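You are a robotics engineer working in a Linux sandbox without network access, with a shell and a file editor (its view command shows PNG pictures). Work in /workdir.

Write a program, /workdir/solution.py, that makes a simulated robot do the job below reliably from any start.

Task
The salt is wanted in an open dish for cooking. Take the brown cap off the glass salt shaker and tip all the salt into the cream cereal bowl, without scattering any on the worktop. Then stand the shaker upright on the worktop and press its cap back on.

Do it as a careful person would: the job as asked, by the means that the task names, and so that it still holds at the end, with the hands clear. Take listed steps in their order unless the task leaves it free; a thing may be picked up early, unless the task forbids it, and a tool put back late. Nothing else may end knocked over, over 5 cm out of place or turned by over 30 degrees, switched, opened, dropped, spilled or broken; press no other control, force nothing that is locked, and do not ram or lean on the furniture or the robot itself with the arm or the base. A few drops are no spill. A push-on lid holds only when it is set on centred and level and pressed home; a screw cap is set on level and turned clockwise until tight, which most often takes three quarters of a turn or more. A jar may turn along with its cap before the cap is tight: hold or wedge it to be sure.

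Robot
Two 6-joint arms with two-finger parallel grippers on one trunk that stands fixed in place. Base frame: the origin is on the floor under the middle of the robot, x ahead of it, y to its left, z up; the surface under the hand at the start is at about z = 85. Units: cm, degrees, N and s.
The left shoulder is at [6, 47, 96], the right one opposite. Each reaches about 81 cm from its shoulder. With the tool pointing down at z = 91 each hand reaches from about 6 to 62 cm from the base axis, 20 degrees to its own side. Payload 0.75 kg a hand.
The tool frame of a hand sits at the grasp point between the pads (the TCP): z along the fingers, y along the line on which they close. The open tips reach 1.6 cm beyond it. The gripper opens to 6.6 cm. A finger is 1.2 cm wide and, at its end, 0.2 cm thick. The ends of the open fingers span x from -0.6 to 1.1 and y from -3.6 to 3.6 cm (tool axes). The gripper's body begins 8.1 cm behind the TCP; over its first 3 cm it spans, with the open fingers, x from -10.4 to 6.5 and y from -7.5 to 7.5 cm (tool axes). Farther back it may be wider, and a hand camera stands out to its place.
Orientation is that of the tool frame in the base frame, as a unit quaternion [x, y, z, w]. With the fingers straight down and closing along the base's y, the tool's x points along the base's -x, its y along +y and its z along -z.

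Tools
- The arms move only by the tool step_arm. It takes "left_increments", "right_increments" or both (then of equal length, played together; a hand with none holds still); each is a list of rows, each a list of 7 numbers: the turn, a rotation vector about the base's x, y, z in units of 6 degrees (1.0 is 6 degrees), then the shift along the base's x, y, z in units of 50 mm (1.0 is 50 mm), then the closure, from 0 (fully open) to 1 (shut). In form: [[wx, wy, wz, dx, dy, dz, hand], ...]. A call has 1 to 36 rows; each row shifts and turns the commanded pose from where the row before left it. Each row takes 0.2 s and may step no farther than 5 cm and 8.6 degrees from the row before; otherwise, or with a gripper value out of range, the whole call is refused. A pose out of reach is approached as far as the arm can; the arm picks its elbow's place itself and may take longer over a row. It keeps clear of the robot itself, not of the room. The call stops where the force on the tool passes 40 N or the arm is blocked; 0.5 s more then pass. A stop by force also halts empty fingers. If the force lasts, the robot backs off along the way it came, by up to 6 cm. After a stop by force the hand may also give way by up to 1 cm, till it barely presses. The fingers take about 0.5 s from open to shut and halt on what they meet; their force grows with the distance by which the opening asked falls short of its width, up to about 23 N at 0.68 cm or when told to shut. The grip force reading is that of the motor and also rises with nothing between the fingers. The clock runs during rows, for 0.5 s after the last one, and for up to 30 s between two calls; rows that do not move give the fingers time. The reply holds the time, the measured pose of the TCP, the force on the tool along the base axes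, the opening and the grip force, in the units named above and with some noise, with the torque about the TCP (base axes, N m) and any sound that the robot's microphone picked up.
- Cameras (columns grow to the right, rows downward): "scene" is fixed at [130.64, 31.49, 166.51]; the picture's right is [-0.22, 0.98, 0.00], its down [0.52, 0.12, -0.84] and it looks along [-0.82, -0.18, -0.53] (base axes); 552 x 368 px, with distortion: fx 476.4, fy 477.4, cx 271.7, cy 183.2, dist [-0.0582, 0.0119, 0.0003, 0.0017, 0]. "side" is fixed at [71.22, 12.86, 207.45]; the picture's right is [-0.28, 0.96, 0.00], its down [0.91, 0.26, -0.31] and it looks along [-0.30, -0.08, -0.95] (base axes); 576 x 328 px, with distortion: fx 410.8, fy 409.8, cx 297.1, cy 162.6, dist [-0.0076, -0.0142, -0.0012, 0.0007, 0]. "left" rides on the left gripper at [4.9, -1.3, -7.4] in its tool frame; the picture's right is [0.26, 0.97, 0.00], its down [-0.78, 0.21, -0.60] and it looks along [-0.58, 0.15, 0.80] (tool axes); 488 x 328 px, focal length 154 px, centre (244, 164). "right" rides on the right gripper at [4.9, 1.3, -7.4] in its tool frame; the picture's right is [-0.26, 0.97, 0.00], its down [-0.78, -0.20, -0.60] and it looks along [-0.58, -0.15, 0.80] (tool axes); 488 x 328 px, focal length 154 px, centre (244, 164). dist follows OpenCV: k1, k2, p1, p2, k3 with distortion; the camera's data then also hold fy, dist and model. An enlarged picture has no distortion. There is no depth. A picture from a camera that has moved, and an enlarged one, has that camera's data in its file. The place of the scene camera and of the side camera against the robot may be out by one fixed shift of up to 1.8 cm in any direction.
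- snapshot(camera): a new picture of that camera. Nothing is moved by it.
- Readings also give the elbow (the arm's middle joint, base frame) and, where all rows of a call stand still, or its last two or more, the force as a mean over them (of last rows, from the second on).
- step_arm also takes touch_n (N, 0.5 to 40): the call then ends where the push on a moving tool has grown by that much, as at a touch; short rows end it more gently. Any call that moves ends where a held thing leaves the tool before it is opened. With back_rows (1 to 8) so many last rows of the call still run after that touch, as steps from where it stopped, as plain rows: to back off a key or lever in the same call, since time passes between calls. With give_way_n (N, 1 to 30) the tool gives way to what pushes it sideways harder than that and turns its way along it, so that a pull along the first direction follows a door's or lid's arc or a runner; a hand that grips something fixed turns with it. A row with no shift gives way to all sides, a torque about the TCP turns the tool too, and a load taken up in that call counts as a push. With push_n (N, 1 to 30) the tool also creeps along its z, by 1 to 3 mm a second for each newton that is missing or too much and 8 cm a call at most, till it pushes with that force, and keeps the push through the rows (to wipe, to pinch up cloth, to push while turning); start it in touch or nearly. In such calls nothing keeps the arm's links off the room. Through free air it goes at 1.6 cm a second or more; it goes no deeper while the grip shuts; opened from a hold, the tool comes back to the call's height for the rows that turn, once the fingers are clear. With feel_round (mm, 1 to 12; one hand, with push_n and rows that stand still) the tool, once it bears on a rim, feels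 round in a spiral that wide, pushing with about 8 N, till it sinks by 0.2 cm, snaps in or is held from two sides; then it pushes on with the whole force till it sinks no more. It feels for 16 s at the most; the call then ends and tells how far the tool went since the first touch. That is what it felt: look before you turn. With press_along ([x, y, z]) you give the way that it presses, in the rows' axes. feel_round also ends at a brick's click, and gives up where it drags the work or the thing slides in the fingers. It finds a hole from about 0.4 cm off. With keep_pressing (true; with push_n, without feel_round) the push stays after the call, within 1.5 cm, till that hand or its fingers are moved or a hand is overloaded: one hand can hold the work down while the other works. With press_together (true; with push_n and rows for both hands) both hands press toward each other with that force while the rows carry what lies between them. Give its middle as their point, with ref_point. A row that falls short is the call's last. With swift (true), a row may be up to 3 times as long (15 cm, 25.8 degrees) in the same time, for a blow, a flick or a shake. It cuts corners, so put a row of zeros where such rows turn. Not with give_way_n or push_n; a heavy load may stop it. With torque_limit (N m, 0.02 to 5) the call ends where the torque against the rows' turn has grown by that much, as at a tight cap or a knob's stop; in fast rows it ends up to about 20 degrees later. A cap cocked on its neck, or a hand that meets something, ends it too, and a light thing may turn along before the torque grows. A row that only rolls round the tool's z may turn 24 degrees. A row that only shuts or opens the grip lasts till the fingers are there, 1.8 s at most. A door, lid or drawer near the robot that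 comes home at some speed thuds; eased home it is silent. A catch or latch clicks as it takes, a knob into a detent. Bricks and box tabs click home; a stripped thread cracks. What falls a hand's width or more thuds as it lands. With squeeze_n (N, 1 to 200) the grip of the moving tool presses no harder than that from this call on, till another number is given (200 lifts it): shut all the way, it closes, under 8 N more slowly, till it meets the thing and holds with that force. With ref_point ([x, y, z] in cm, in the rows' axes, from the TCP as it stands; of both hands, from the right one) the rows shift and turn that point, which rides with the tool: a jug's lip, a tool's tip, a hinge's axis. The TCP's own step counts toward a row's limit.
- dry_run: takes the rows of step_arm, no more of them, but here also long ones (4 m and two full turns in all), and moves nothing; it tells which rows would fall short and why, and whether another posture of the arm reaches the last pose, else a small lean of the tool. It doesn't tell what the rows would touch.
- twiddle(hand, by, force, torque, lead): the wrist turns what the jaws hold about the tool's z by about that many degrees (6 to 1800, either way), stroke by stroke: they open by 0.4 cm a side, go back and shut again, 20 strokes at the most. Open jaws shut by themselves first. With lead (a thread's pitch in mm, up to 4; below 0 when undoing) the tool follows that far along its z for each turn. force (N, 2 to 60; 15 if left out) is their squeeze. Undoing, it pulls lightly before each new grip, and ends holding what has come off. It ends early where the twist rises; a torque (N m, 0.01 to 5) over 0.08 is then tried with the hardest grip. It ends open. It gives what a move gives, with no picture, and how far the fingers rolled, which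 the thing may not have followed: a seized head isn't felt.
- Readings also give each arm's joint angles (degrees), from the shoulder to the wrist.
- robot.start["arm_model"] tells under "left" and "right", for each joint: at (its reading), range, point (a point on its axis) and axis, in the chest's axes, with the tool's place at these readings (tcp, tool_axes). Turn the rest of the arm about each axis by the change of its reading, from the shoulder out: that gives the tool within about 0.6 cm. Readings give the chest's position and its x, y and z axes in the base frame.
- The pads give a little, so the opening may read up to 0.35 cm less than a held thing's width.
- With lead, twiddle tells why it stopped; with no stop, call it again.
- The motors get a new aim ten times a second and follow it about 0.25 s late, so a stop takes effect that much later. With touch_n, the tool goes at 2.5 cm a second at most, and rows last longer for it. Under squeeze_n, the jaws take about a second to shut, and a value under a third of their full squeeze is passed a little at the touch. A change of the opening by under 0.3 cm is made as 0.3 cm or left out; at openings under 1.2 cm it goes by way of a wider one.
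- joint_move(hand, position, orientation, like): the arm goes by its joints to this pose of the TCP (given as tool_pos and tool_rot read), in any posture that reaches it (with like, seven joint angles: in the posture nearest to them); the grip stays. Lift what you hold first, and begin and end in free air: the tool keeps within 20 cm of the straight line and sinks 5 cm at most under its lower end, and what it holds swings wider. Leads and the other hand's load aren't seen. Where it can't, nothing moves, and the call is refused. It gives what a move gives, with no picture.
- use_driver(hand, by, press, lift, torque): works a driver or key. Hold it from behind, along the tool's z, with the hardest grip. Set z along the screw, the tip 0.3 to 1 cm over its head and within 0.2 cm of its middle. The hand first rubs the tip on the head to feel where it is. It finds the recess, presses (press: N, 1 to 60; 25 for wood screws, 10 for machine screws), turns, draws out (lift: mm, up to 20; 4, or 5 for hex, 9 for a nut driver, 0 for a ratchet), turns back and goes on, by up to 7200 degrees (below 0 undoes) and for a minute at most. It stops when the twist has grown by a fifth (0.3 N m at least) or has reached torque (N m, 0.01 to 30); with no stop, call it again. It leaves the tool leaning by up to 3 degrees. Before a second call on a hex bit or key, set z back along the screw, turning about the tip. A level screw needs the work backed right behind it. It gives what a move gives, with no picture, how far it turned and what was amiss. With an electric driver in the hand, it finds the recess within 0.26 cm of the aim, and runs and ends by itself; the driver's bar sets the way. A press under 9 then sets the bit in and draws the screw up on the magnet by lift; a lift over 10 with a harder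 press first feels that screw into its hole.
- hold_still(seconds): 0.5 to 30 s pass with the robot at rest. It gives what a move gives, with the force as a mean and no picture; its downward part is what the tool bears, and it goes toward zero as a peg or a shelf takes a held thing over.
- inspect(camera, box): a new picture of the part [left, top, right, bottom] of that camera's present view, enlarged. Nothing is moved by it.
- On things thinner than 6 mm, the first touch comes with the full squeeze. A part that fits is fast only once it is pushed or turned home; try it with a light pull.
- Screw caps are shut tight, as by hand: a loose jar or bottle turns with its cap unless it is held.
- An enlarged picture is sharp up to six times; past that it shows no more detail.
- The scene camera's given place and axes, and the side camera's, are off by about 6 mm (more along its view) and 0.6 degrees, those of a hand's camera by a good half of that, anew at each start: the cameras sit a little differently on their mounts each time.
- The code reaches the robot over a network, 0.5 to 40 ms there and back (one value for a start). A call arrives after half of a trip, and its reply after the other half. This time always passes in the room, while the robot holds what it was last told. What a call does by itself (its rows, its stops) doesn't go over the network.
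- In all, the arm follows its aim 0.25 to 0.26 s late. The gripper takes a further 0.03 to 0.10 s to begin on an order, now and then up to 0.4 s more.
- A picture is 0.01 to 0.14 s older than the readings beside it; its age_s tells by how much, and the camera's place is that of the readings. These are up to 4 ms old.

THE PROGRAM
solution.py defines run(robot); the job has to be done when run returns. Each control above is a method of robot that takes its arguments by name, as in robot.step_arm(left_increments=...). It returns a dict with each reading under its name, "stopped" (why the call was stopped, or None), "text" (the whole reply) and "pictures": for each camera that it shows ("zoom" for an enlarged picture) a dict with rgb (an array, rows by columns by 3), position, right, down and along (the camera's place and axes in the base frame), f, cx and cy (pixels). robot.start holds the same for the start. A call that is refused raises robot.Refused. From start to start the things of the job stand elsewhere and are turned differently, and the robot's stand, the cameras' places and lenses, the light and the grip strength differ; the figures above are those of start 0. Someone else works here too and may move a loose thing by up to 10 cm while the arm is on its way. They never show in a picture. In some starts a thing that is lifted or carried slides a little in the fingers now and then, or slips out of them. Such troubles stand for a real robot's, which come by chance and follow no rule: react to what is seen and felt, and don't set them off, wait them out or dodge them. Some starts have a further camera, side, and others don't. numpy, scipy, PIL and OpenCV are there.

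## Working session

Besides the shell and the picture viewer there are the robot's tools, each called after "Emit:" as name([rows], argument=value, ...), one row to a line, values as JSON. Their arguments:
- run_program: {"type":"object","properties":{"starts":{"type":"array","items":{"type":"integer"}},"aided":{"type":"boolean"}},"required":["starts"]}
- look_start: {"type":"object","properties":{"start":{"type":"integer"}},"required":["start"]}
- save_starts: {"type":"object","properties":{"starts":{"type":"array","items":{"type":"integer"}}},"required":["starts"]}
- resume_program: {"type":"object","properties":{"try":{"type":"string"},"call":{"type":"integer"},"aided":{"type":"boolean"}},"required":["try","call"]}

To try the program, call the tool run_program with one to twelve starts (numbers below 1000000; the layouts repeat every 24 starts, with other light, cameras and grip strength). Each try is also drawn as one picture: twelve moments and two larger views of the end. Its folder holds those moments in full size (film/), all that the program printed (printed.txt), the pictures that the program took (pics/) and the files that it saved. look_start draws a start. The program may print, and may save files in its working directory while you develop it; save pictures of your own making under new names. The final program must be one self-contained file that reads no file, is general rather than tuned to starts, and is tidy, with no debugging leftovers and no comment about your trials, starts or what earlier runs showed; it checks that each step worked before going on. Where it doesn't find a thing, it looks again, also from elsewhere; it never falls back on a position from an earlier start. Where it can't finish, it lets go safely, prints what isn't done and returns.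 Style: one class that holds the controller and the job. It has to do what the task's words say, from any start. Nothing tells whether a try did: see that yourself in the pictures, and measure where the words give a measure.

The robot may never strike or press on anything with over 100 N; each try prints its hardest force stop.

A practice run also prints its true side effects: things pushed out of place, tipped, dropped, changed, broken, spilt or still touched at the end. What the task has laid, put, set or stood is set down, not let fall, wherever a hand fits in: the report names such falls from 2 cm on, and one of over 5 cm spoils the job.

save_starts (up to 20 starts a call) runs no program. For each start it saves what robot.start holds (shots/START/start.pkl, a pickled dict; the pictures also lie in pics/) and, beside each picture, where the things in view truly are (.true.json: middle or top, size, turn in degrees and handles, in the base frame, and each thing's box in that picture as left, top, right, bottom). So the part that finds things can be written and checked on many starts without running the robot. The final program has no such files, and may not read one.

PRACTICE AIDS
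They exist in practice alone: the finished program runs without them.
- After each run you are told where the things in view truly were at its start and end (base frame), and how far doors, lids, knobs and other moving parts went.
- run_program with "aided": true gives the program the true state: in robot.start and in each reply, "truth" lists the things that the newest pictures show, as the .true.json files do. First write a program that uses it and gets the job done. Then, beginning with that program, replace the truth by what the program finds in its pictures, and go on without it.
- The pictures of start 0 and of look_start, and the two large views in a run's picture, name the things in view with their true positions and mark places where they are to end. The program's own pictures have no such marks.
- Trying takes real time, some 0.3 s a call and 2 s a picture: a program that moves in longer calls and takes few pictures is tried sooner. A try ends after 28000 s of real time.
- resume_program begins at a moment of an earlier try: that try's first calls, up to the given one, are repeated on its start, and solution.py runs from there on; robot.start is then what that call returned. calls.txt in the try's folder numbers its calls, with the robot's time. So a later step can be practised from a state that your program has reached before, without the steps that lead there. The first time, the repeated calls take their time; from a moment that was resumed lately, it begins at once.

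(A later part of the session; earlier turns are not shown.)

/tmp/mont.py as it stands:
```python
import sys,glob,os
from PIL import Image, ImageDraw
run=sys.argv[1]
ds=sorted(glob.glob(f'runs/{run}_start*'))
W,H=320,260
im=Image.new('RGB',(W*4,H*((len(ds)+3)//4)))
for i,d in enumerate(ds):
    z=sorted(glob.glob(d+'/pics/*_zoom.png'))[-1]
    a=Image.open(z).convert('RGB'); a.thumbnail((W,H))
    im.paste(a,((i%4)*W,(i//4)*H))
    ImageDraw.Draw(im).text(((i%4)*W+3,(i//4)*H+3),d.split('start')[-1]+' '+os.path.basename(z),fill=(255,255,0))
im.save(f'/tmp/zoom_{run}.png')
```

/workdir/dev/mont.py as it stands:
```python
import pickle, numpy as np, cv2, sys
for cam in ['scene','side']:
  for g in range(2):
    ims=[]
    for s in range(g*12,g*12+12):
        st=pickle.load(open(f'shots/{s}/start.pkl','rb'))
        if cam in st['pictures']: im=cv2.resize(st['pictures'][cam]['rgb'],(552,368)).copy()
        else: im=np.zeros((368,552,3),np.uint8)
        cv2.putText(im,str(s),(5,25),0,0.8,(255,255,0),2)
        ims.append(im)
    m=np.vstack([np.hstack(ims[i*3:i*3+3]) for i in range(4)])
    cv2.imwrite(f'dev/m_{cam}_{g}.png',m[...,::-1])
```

```bash
cd /workdir; python3 /tmp/mont.py 043
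cat > /tmp/mont2.py <<'E'
import sys,glob,os,json,re
from PIL import Image, ImageDraw
W,H=213,160
ds=sorted(glob.glob('runs/042_start*'))+sorted(glob.glob('runs/043_start*'))
print(open(ds[-1]+'/calls.txt').read()[-3800:-2200])
E
python3 /tmp/mont2.py; ls runs/043_start220/pics | tr '\n' ' '; cat runs/043_start220/pics/$(ls runs/043_start220/pics | grep zoom.json | tail -1); python3 -c "
from PIL import Image; print(Image.open('/workdir/runs/043_start220/film/'+sorted(__import__('os').listdir('/workdir/runs/043_start220/film'))[-1]).size)"
```

```text
1 0.1 s snapshot
2 3.9 s step_arm
3 4.6 s step_arm
4 4.6 s snapshot
5 6.2 s step_arm
6 7.0 s step_arm
7 7.0 s snapshot
8 7.7 s inspect
9 7.8 s snapshot
10 9.2 s inspect
11 14.0 s step_arm
12 14.9 s step_arm
13 15.0 s snapshot
14 15.0 s inspect
15 15.1 s snapshot
16 15.9 s inspect
17 16.1 s snapshot
18 17.0 s inspect
19 18.6 s step_arm
20 21.4 s step_arm
21 22.1 s step_arm
22 22.1 s snapshot
23 22.2 s inspect
24 23.5 s step_arm
25 24.3 s step_arm
26 24.3 s snapshot
27 24.3 s inspect
28 25.4 s step_arm
29 25.4 s snapshot
30 25.5 s inspect
31 27.4 s step_arm
32 28.6 s step_arm
33 29.6 s step_arm
34 29.6 s snapshot
35 29.6 s inspect
36 32.7 s step_arm
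37 33.6 s step_arm
38 33.6 s snapshot
39 33.7 s inspect
40 34.5 s step_arm
41 34.6 s snapshot
42 34.6 s inspect
43 35.5 s step_arm
44 35.5 s snapshot
45 35.5 s inspect
46 36.6 s step_arm
47 37.6 s step_arm
48 38.5 s step_arm
49 39.4 s step_arm
50 40.3 s step_arm
51 42.0 s step_arm
52 44.6 s step_arm
53 52.3 s step_arm
54 54.2 s step_arm
55 55.1 s step_arm
56 55.1 s snapshot
57 56.1 s inspect
58 56.3 s snapshot
59 57.3 s inspect
60 61.2 s step_arm
61 61.9 s step_arm
62 62.0 s snapshot
63 62.0 s inspect
64 62.2 s snapshot
65 62.9 s inspect
66 63.1 s snapshot
67 64.1 s inspect
68 65.8 s step_arm
69 68.1 s step_arm
70 68.9 s step_arm
71 68.9 s snapshot
72 68.9 s inspect
73 70.2 s step_arm
74 70.2 s snapshot
75 70.3 s inspect
76 71.3 s step_arm
77 71.4 s snapshot
78 71.4 s inspect
79 73.2 s step_arm
80 80.4 s step_
000_left.json 000_left.png 000_right.json 000_right.png 000_scene.json 000_scene.png 000_side.json 000_side.png 001_left.json 001_left.png 004_right.json 004_right.png 008_side.json 008_side.png 009_zoom.json 009_zoom.png 010_scene.json 010_scene.png 011_zoom.json 011_zoom.png 015_left.json 015_left.png 016_zoom.json 016_zoom.png 017_side.json 017_side.png 018_zoom.json 018_zoom.png 019_scene.json 019_scene.png 020_zoom.json 020_zoom.png 025_left.json 025_left.png 026_zoom.json 026_zoom.png 028_left.json 028_left.png 029_zoom.json 029_zoom.png 031_left.json 031_left.png 032_zoom.json 032_zoom.png 037_left.json 037_left.png 038_zoom.json 038_zoom.png 040_left.json 040_left.png 041_zoom.json 041_zoom.png 043_left.json 043_left.png 044_zoom.json 044_zoom.png 047_left.json 047_left.png 048_zoom.json 048_zoom.png 060_side.json 060_side.png 061_zoom.json 061_zoom.png 062_scene.json 062_scene.png 063_zoom.json 063_zoom.png 067_right.json 067_right.png 068_zoom.json 068_zoom.png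 069_side.json 069_side.png 070_zoom.json 070_zoom.png 071_scene.json 071_scene.png 072_zoom.json 072_zoom.png 076_right.json 076_right.png 077_zoom.json 077_zoom.png 079_right.json 079_right.png 080_zoom.json 080_zoom.png 082_right.json 082_right.png 083_zoom.json 083_zoom.png 087_right.json 087_right.png 089_zoom.json 089_zoom.png 092_right.json 092_right.png 093_zoom.json 093_zoom.png 098_left.json 098_left.png 099_zoom.json 099_zoom.png 102_left.json 102_left.png 103_zoom.json 103_zoom.png 108_left.json 108_left.png 109_zoom.json 109_zoom.png 112_left.json 112_left.png 113_zoom.json 113_zoom.png 117_left.json 117_left.png 118_zoom.json 118_zoom.png 120_right.json 120_right.png 121_zoom.json 121_zoom.png 125_right.json 125_right.png 126_zoom.json 126_zoom.png 127_side.json 127_side.png 128_scene.json 128_scene.png 131_right.json 131_right.png 132_zoom.json 132_zoom.png 135_side.json 135_side.png 136_scene.json 136_scene.png 137_right.json 137_right.png 138_zoom.json 138_zoom.png 142_right.json 142_right.png 143_zoom.json 143_zoom.png 146_right.json 146_right.png 147_zoom.json 147_zoom.png 148_side.json 148_side.png 149_scene.json 149_scene.png 151_right.json 151_right.png 152_zoom.json 152_zoom.png 154_right.json 154_right.png 155_zoom.json 155_zoom.png 157_right.json 157_right.png 158_zoom.json 158_zoom.png 172_side.json 172_side.png 173_zoom.json 173_zoom.png 174_left.json 174_left.png 175_zoom.json 175_zoom.png 178_left.json 178_left.png 179_zoom.json 179_zoom.png 182_left.json 182_left.png 183_zoom.json 183_zoom.png 184_zoom.json 184_zoom.png 187_left.json 187_left.png 188_zoom.json 188_zoom.png 189_zoom.json 189_zoom.png 190_zoom.json 190_zoom.png 191_zoom.json 191_zoom.png 201_left.json 201_left.png 202_zoom.json 202_zoom.png 205_left.json 205_left.png 206_zoom.json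 206_zoom.png 215_left.json 215_left.png 216_zoom.json 216_zoom.png {"position": [48.18, 17.4, 96.2], "right": [0.952, -0.1662, -0.2572], "down": [0.2775, 0.1131, 0.954], "along": [-0.1294, -0.9796, 0.1539], "f": 224.0, "cx": 212.7, "cy": 238.9, "age_s": 0.022}(640, 400)
```

View /tmp/zoom_043.png

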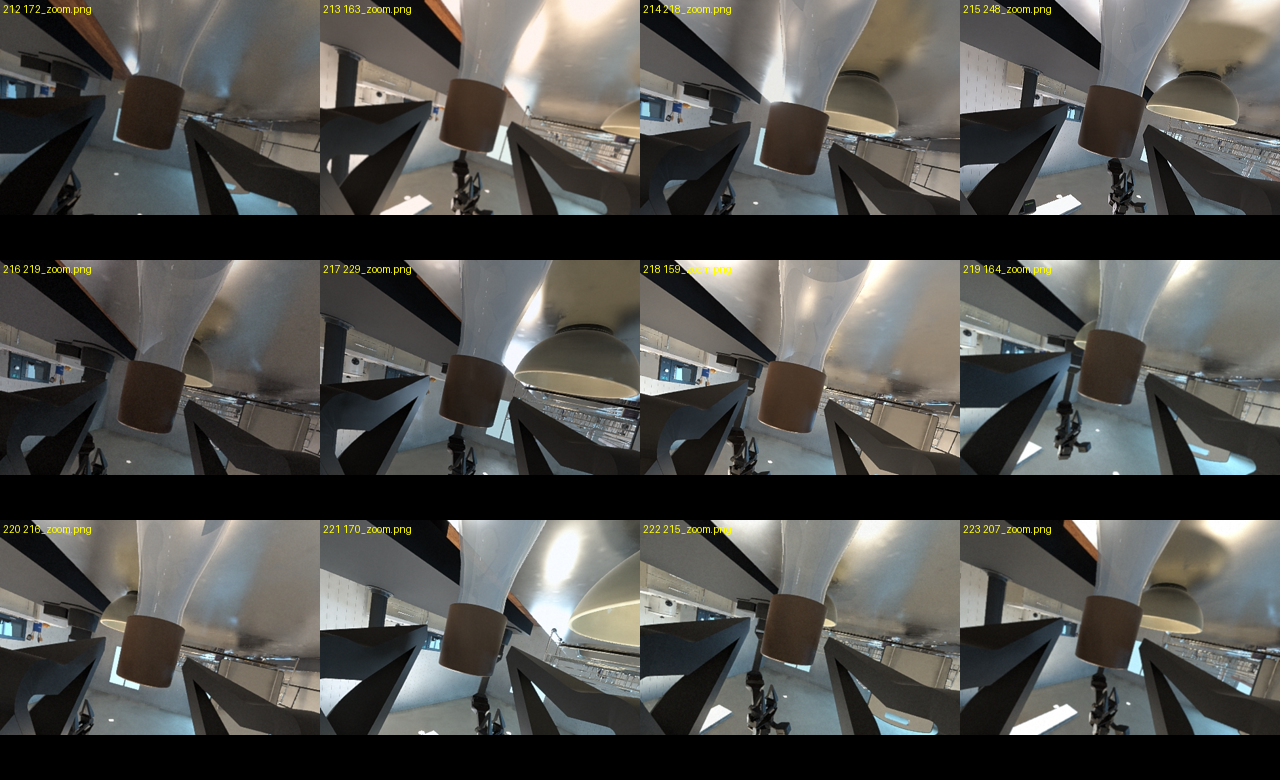

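View /workdir/runs/043_start215/film.png

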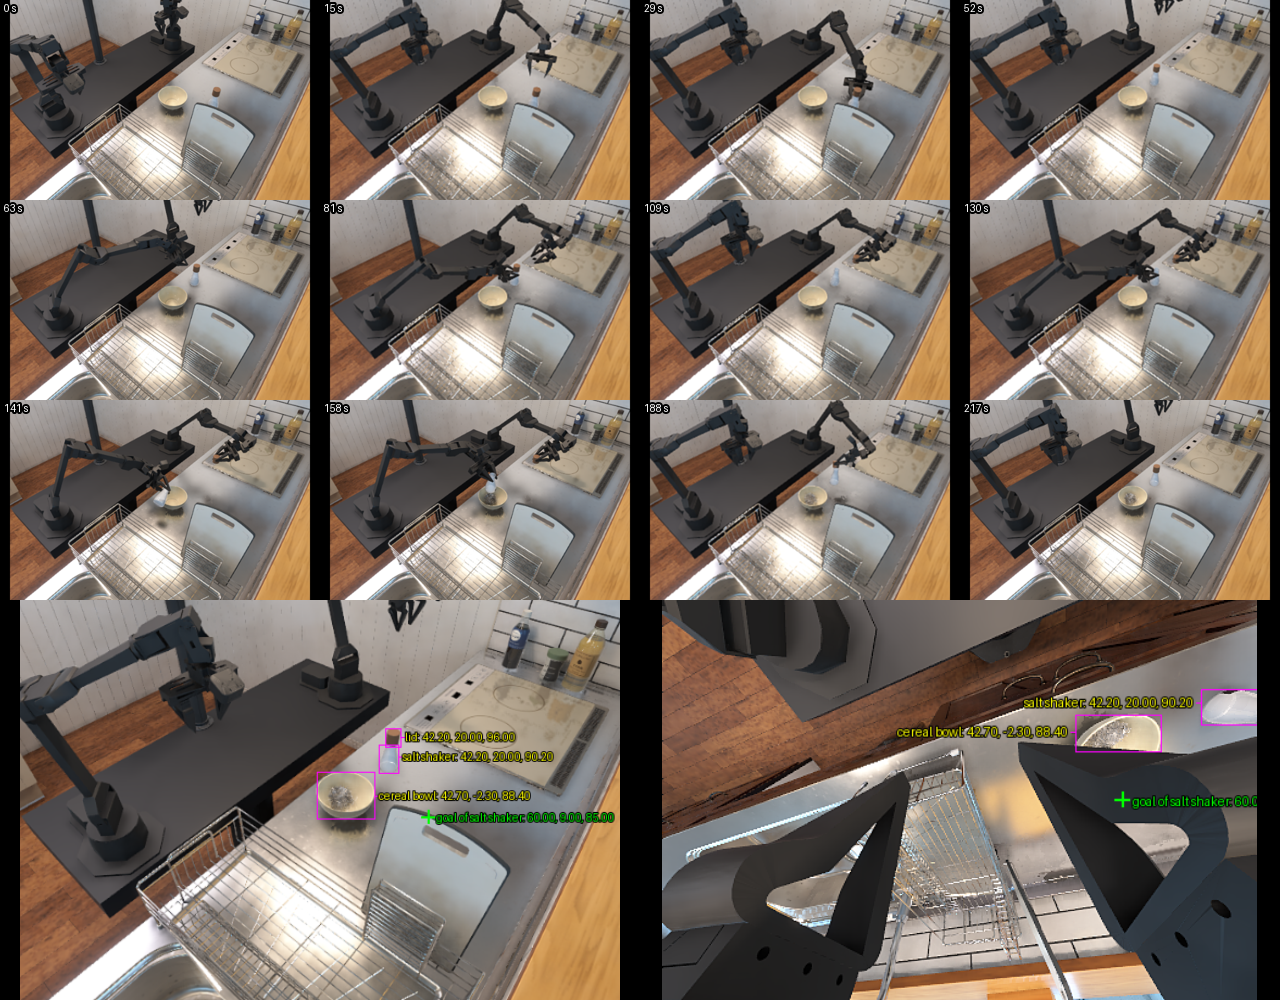

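```bash
cd /workdir; cat > /tmp/mont2.py <<'E'
import sys,glob,os,json
from PIL import Image, ImageDraw
W,H=320,240
for run in ('042','043'):
    ds=sorted(glob.glob(f'runs/{run}_start*'))
    im=Image.new('RGB',(W*4,H*3))
    for i,d in enumerate(ds):
        a=Image.open(sorted(glob.glob(d+'/film/*.png'))[-1]).convert('RGB')
        a=a.crop((215,115,455,295)).resize((W,H),Image.LANCZOS)
        im.paste(a,((i%4)*W,(i//4)*H))
        ImageDraw.Draw(im).text(((i%4)*W+3,(i//4)*H+3),d.split('start')[-1],fill=(255,255,0))
    im.save(f'/tmp/end_{run}.png')
E
python3 /tmp/mont2.py; cmp solution.py runs/043_start223/solution.py && cmp solution.py runs/042_start200/solution.py && echo unchanged; grep -l "Not done" runs/04[23]_start*/printed.txt; grep -c Setback runs/04[23]_start*/printed.txt | grep -v ':0'
```

```text
unchanged
runs/042_start201/printed.txt:1
runs/042_start207/printed.txt:1
runs/043_start215/printed.txt:1
```

View /tmp/end_042.png

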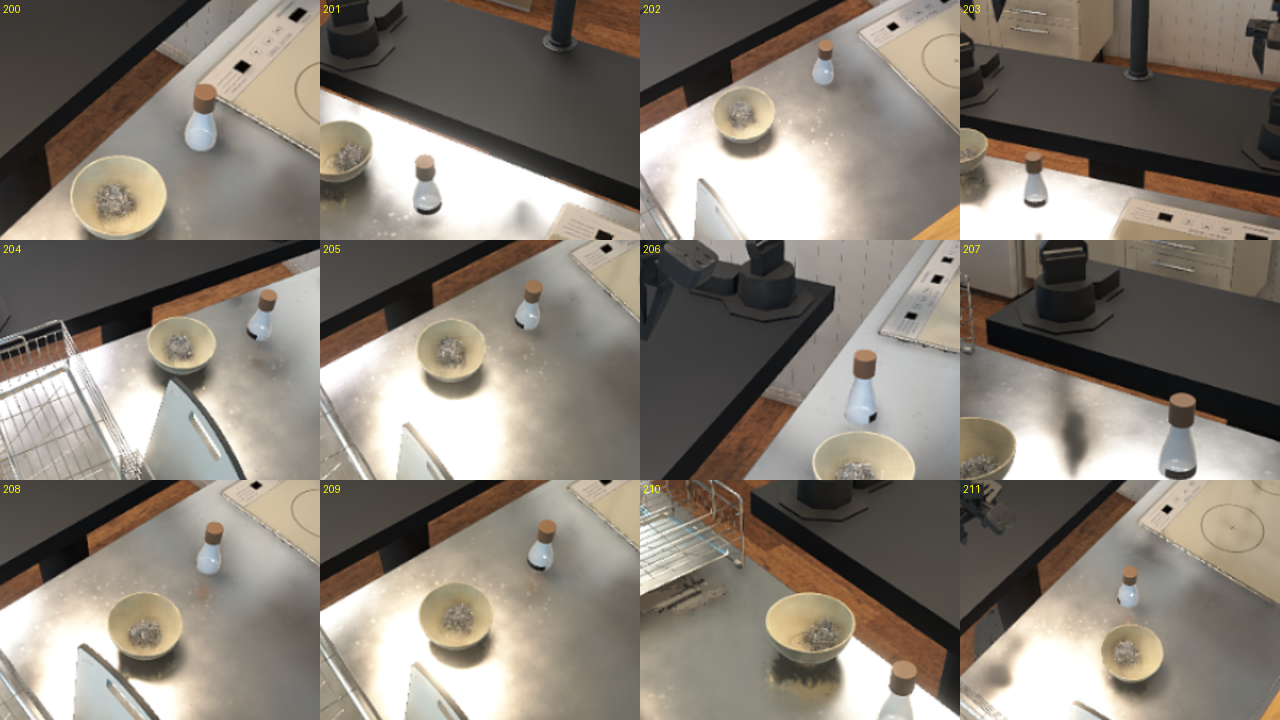

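View /tmp/end_043.png

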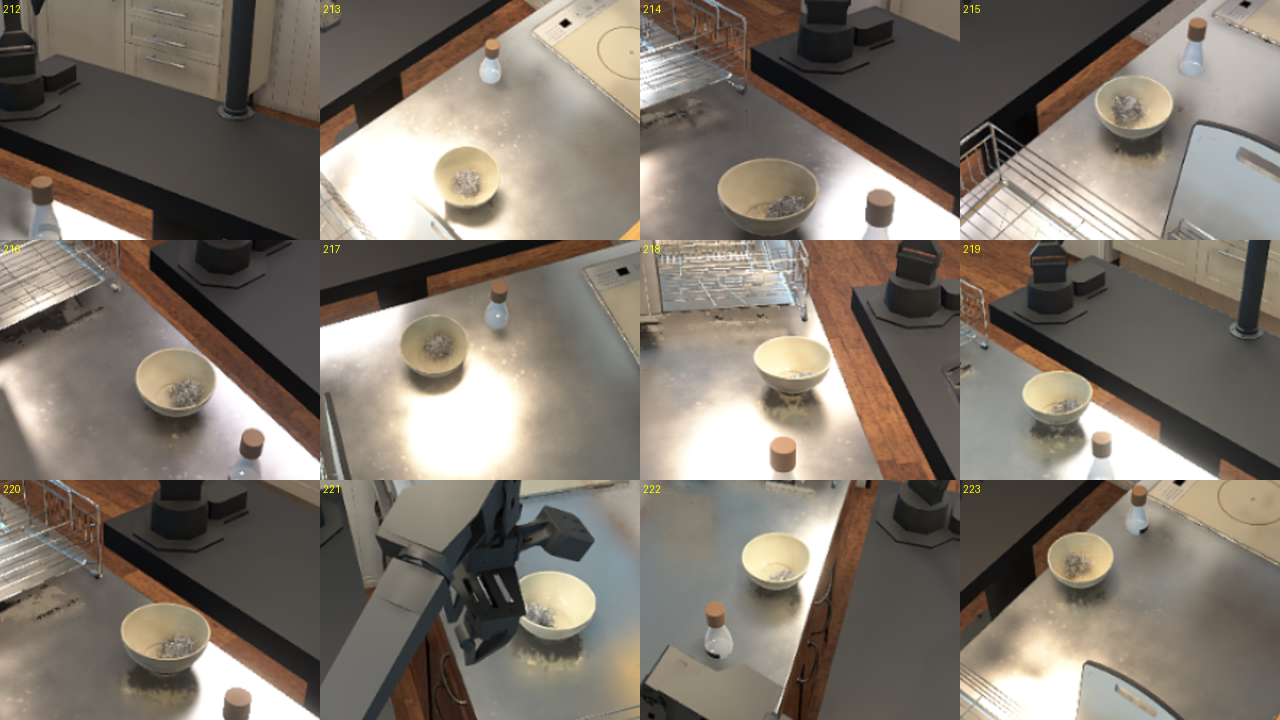

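```bash
cd /workdir; python3 - <<'E'
import glob
from PIL import Image, ImageDraw
W,H=320,240
im=Image.new('RGB',(W*4,H*3))
items=[('042',202,None),('042',205,None),('042',209,None),('043',215,None),('043',223,None),('043',212,(40,150,360,390))]
for i,(r,s,box) in enumerate(items):
    fs=sorted(glob.glob(f'runs/{r}_start{s}/film/*.png'))
    for k,f in enumerate((fs[0],fs[-1])):
        a=Image.open(f).convert('RGB').crop(box or (215,115,455,295)).resize((W,H),Image.LANCZOS)
        n=2*i+k; im.paste(a,((n%4)*W,(n//4)*H))
        ImageDraw.Draw(im).text(((n%4)*W+3,(n//4)*H+3),f'{s} '+('start','end')[k],fill=(255,255,0))
im.save('/tmp/before_after.png')
E
```

```text
(no output)
```

View /tmp/before_after.png

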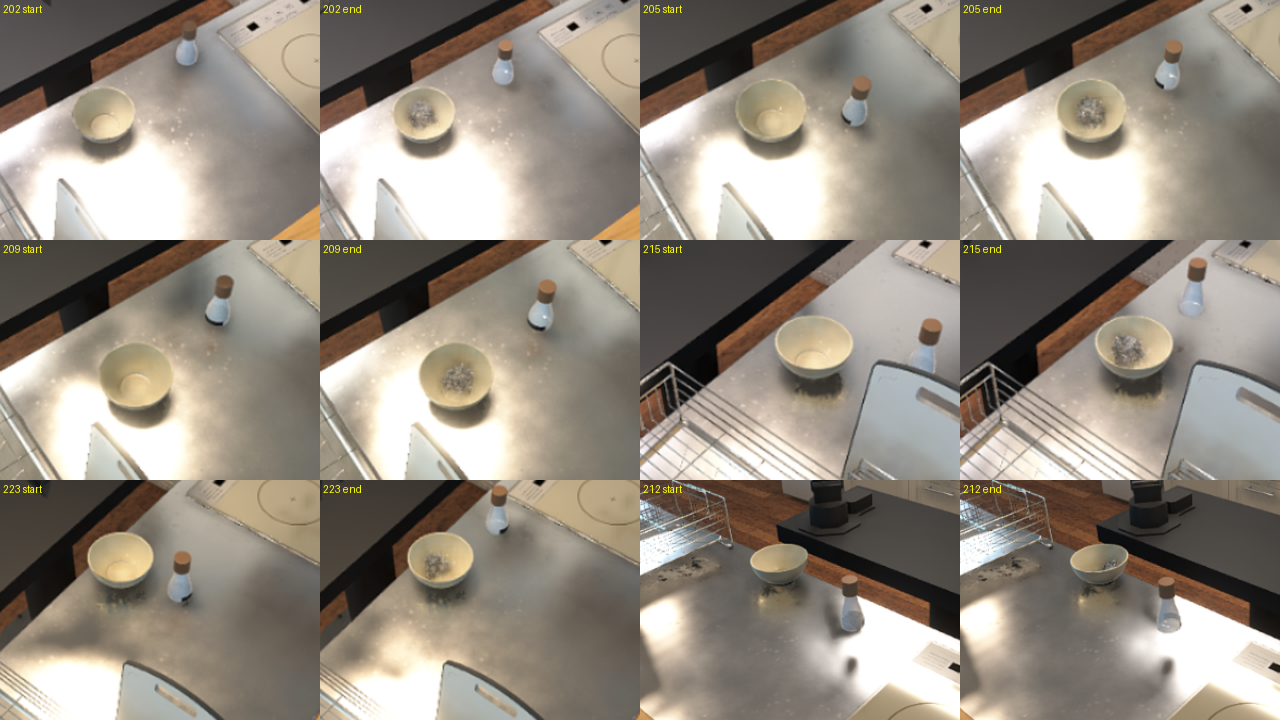

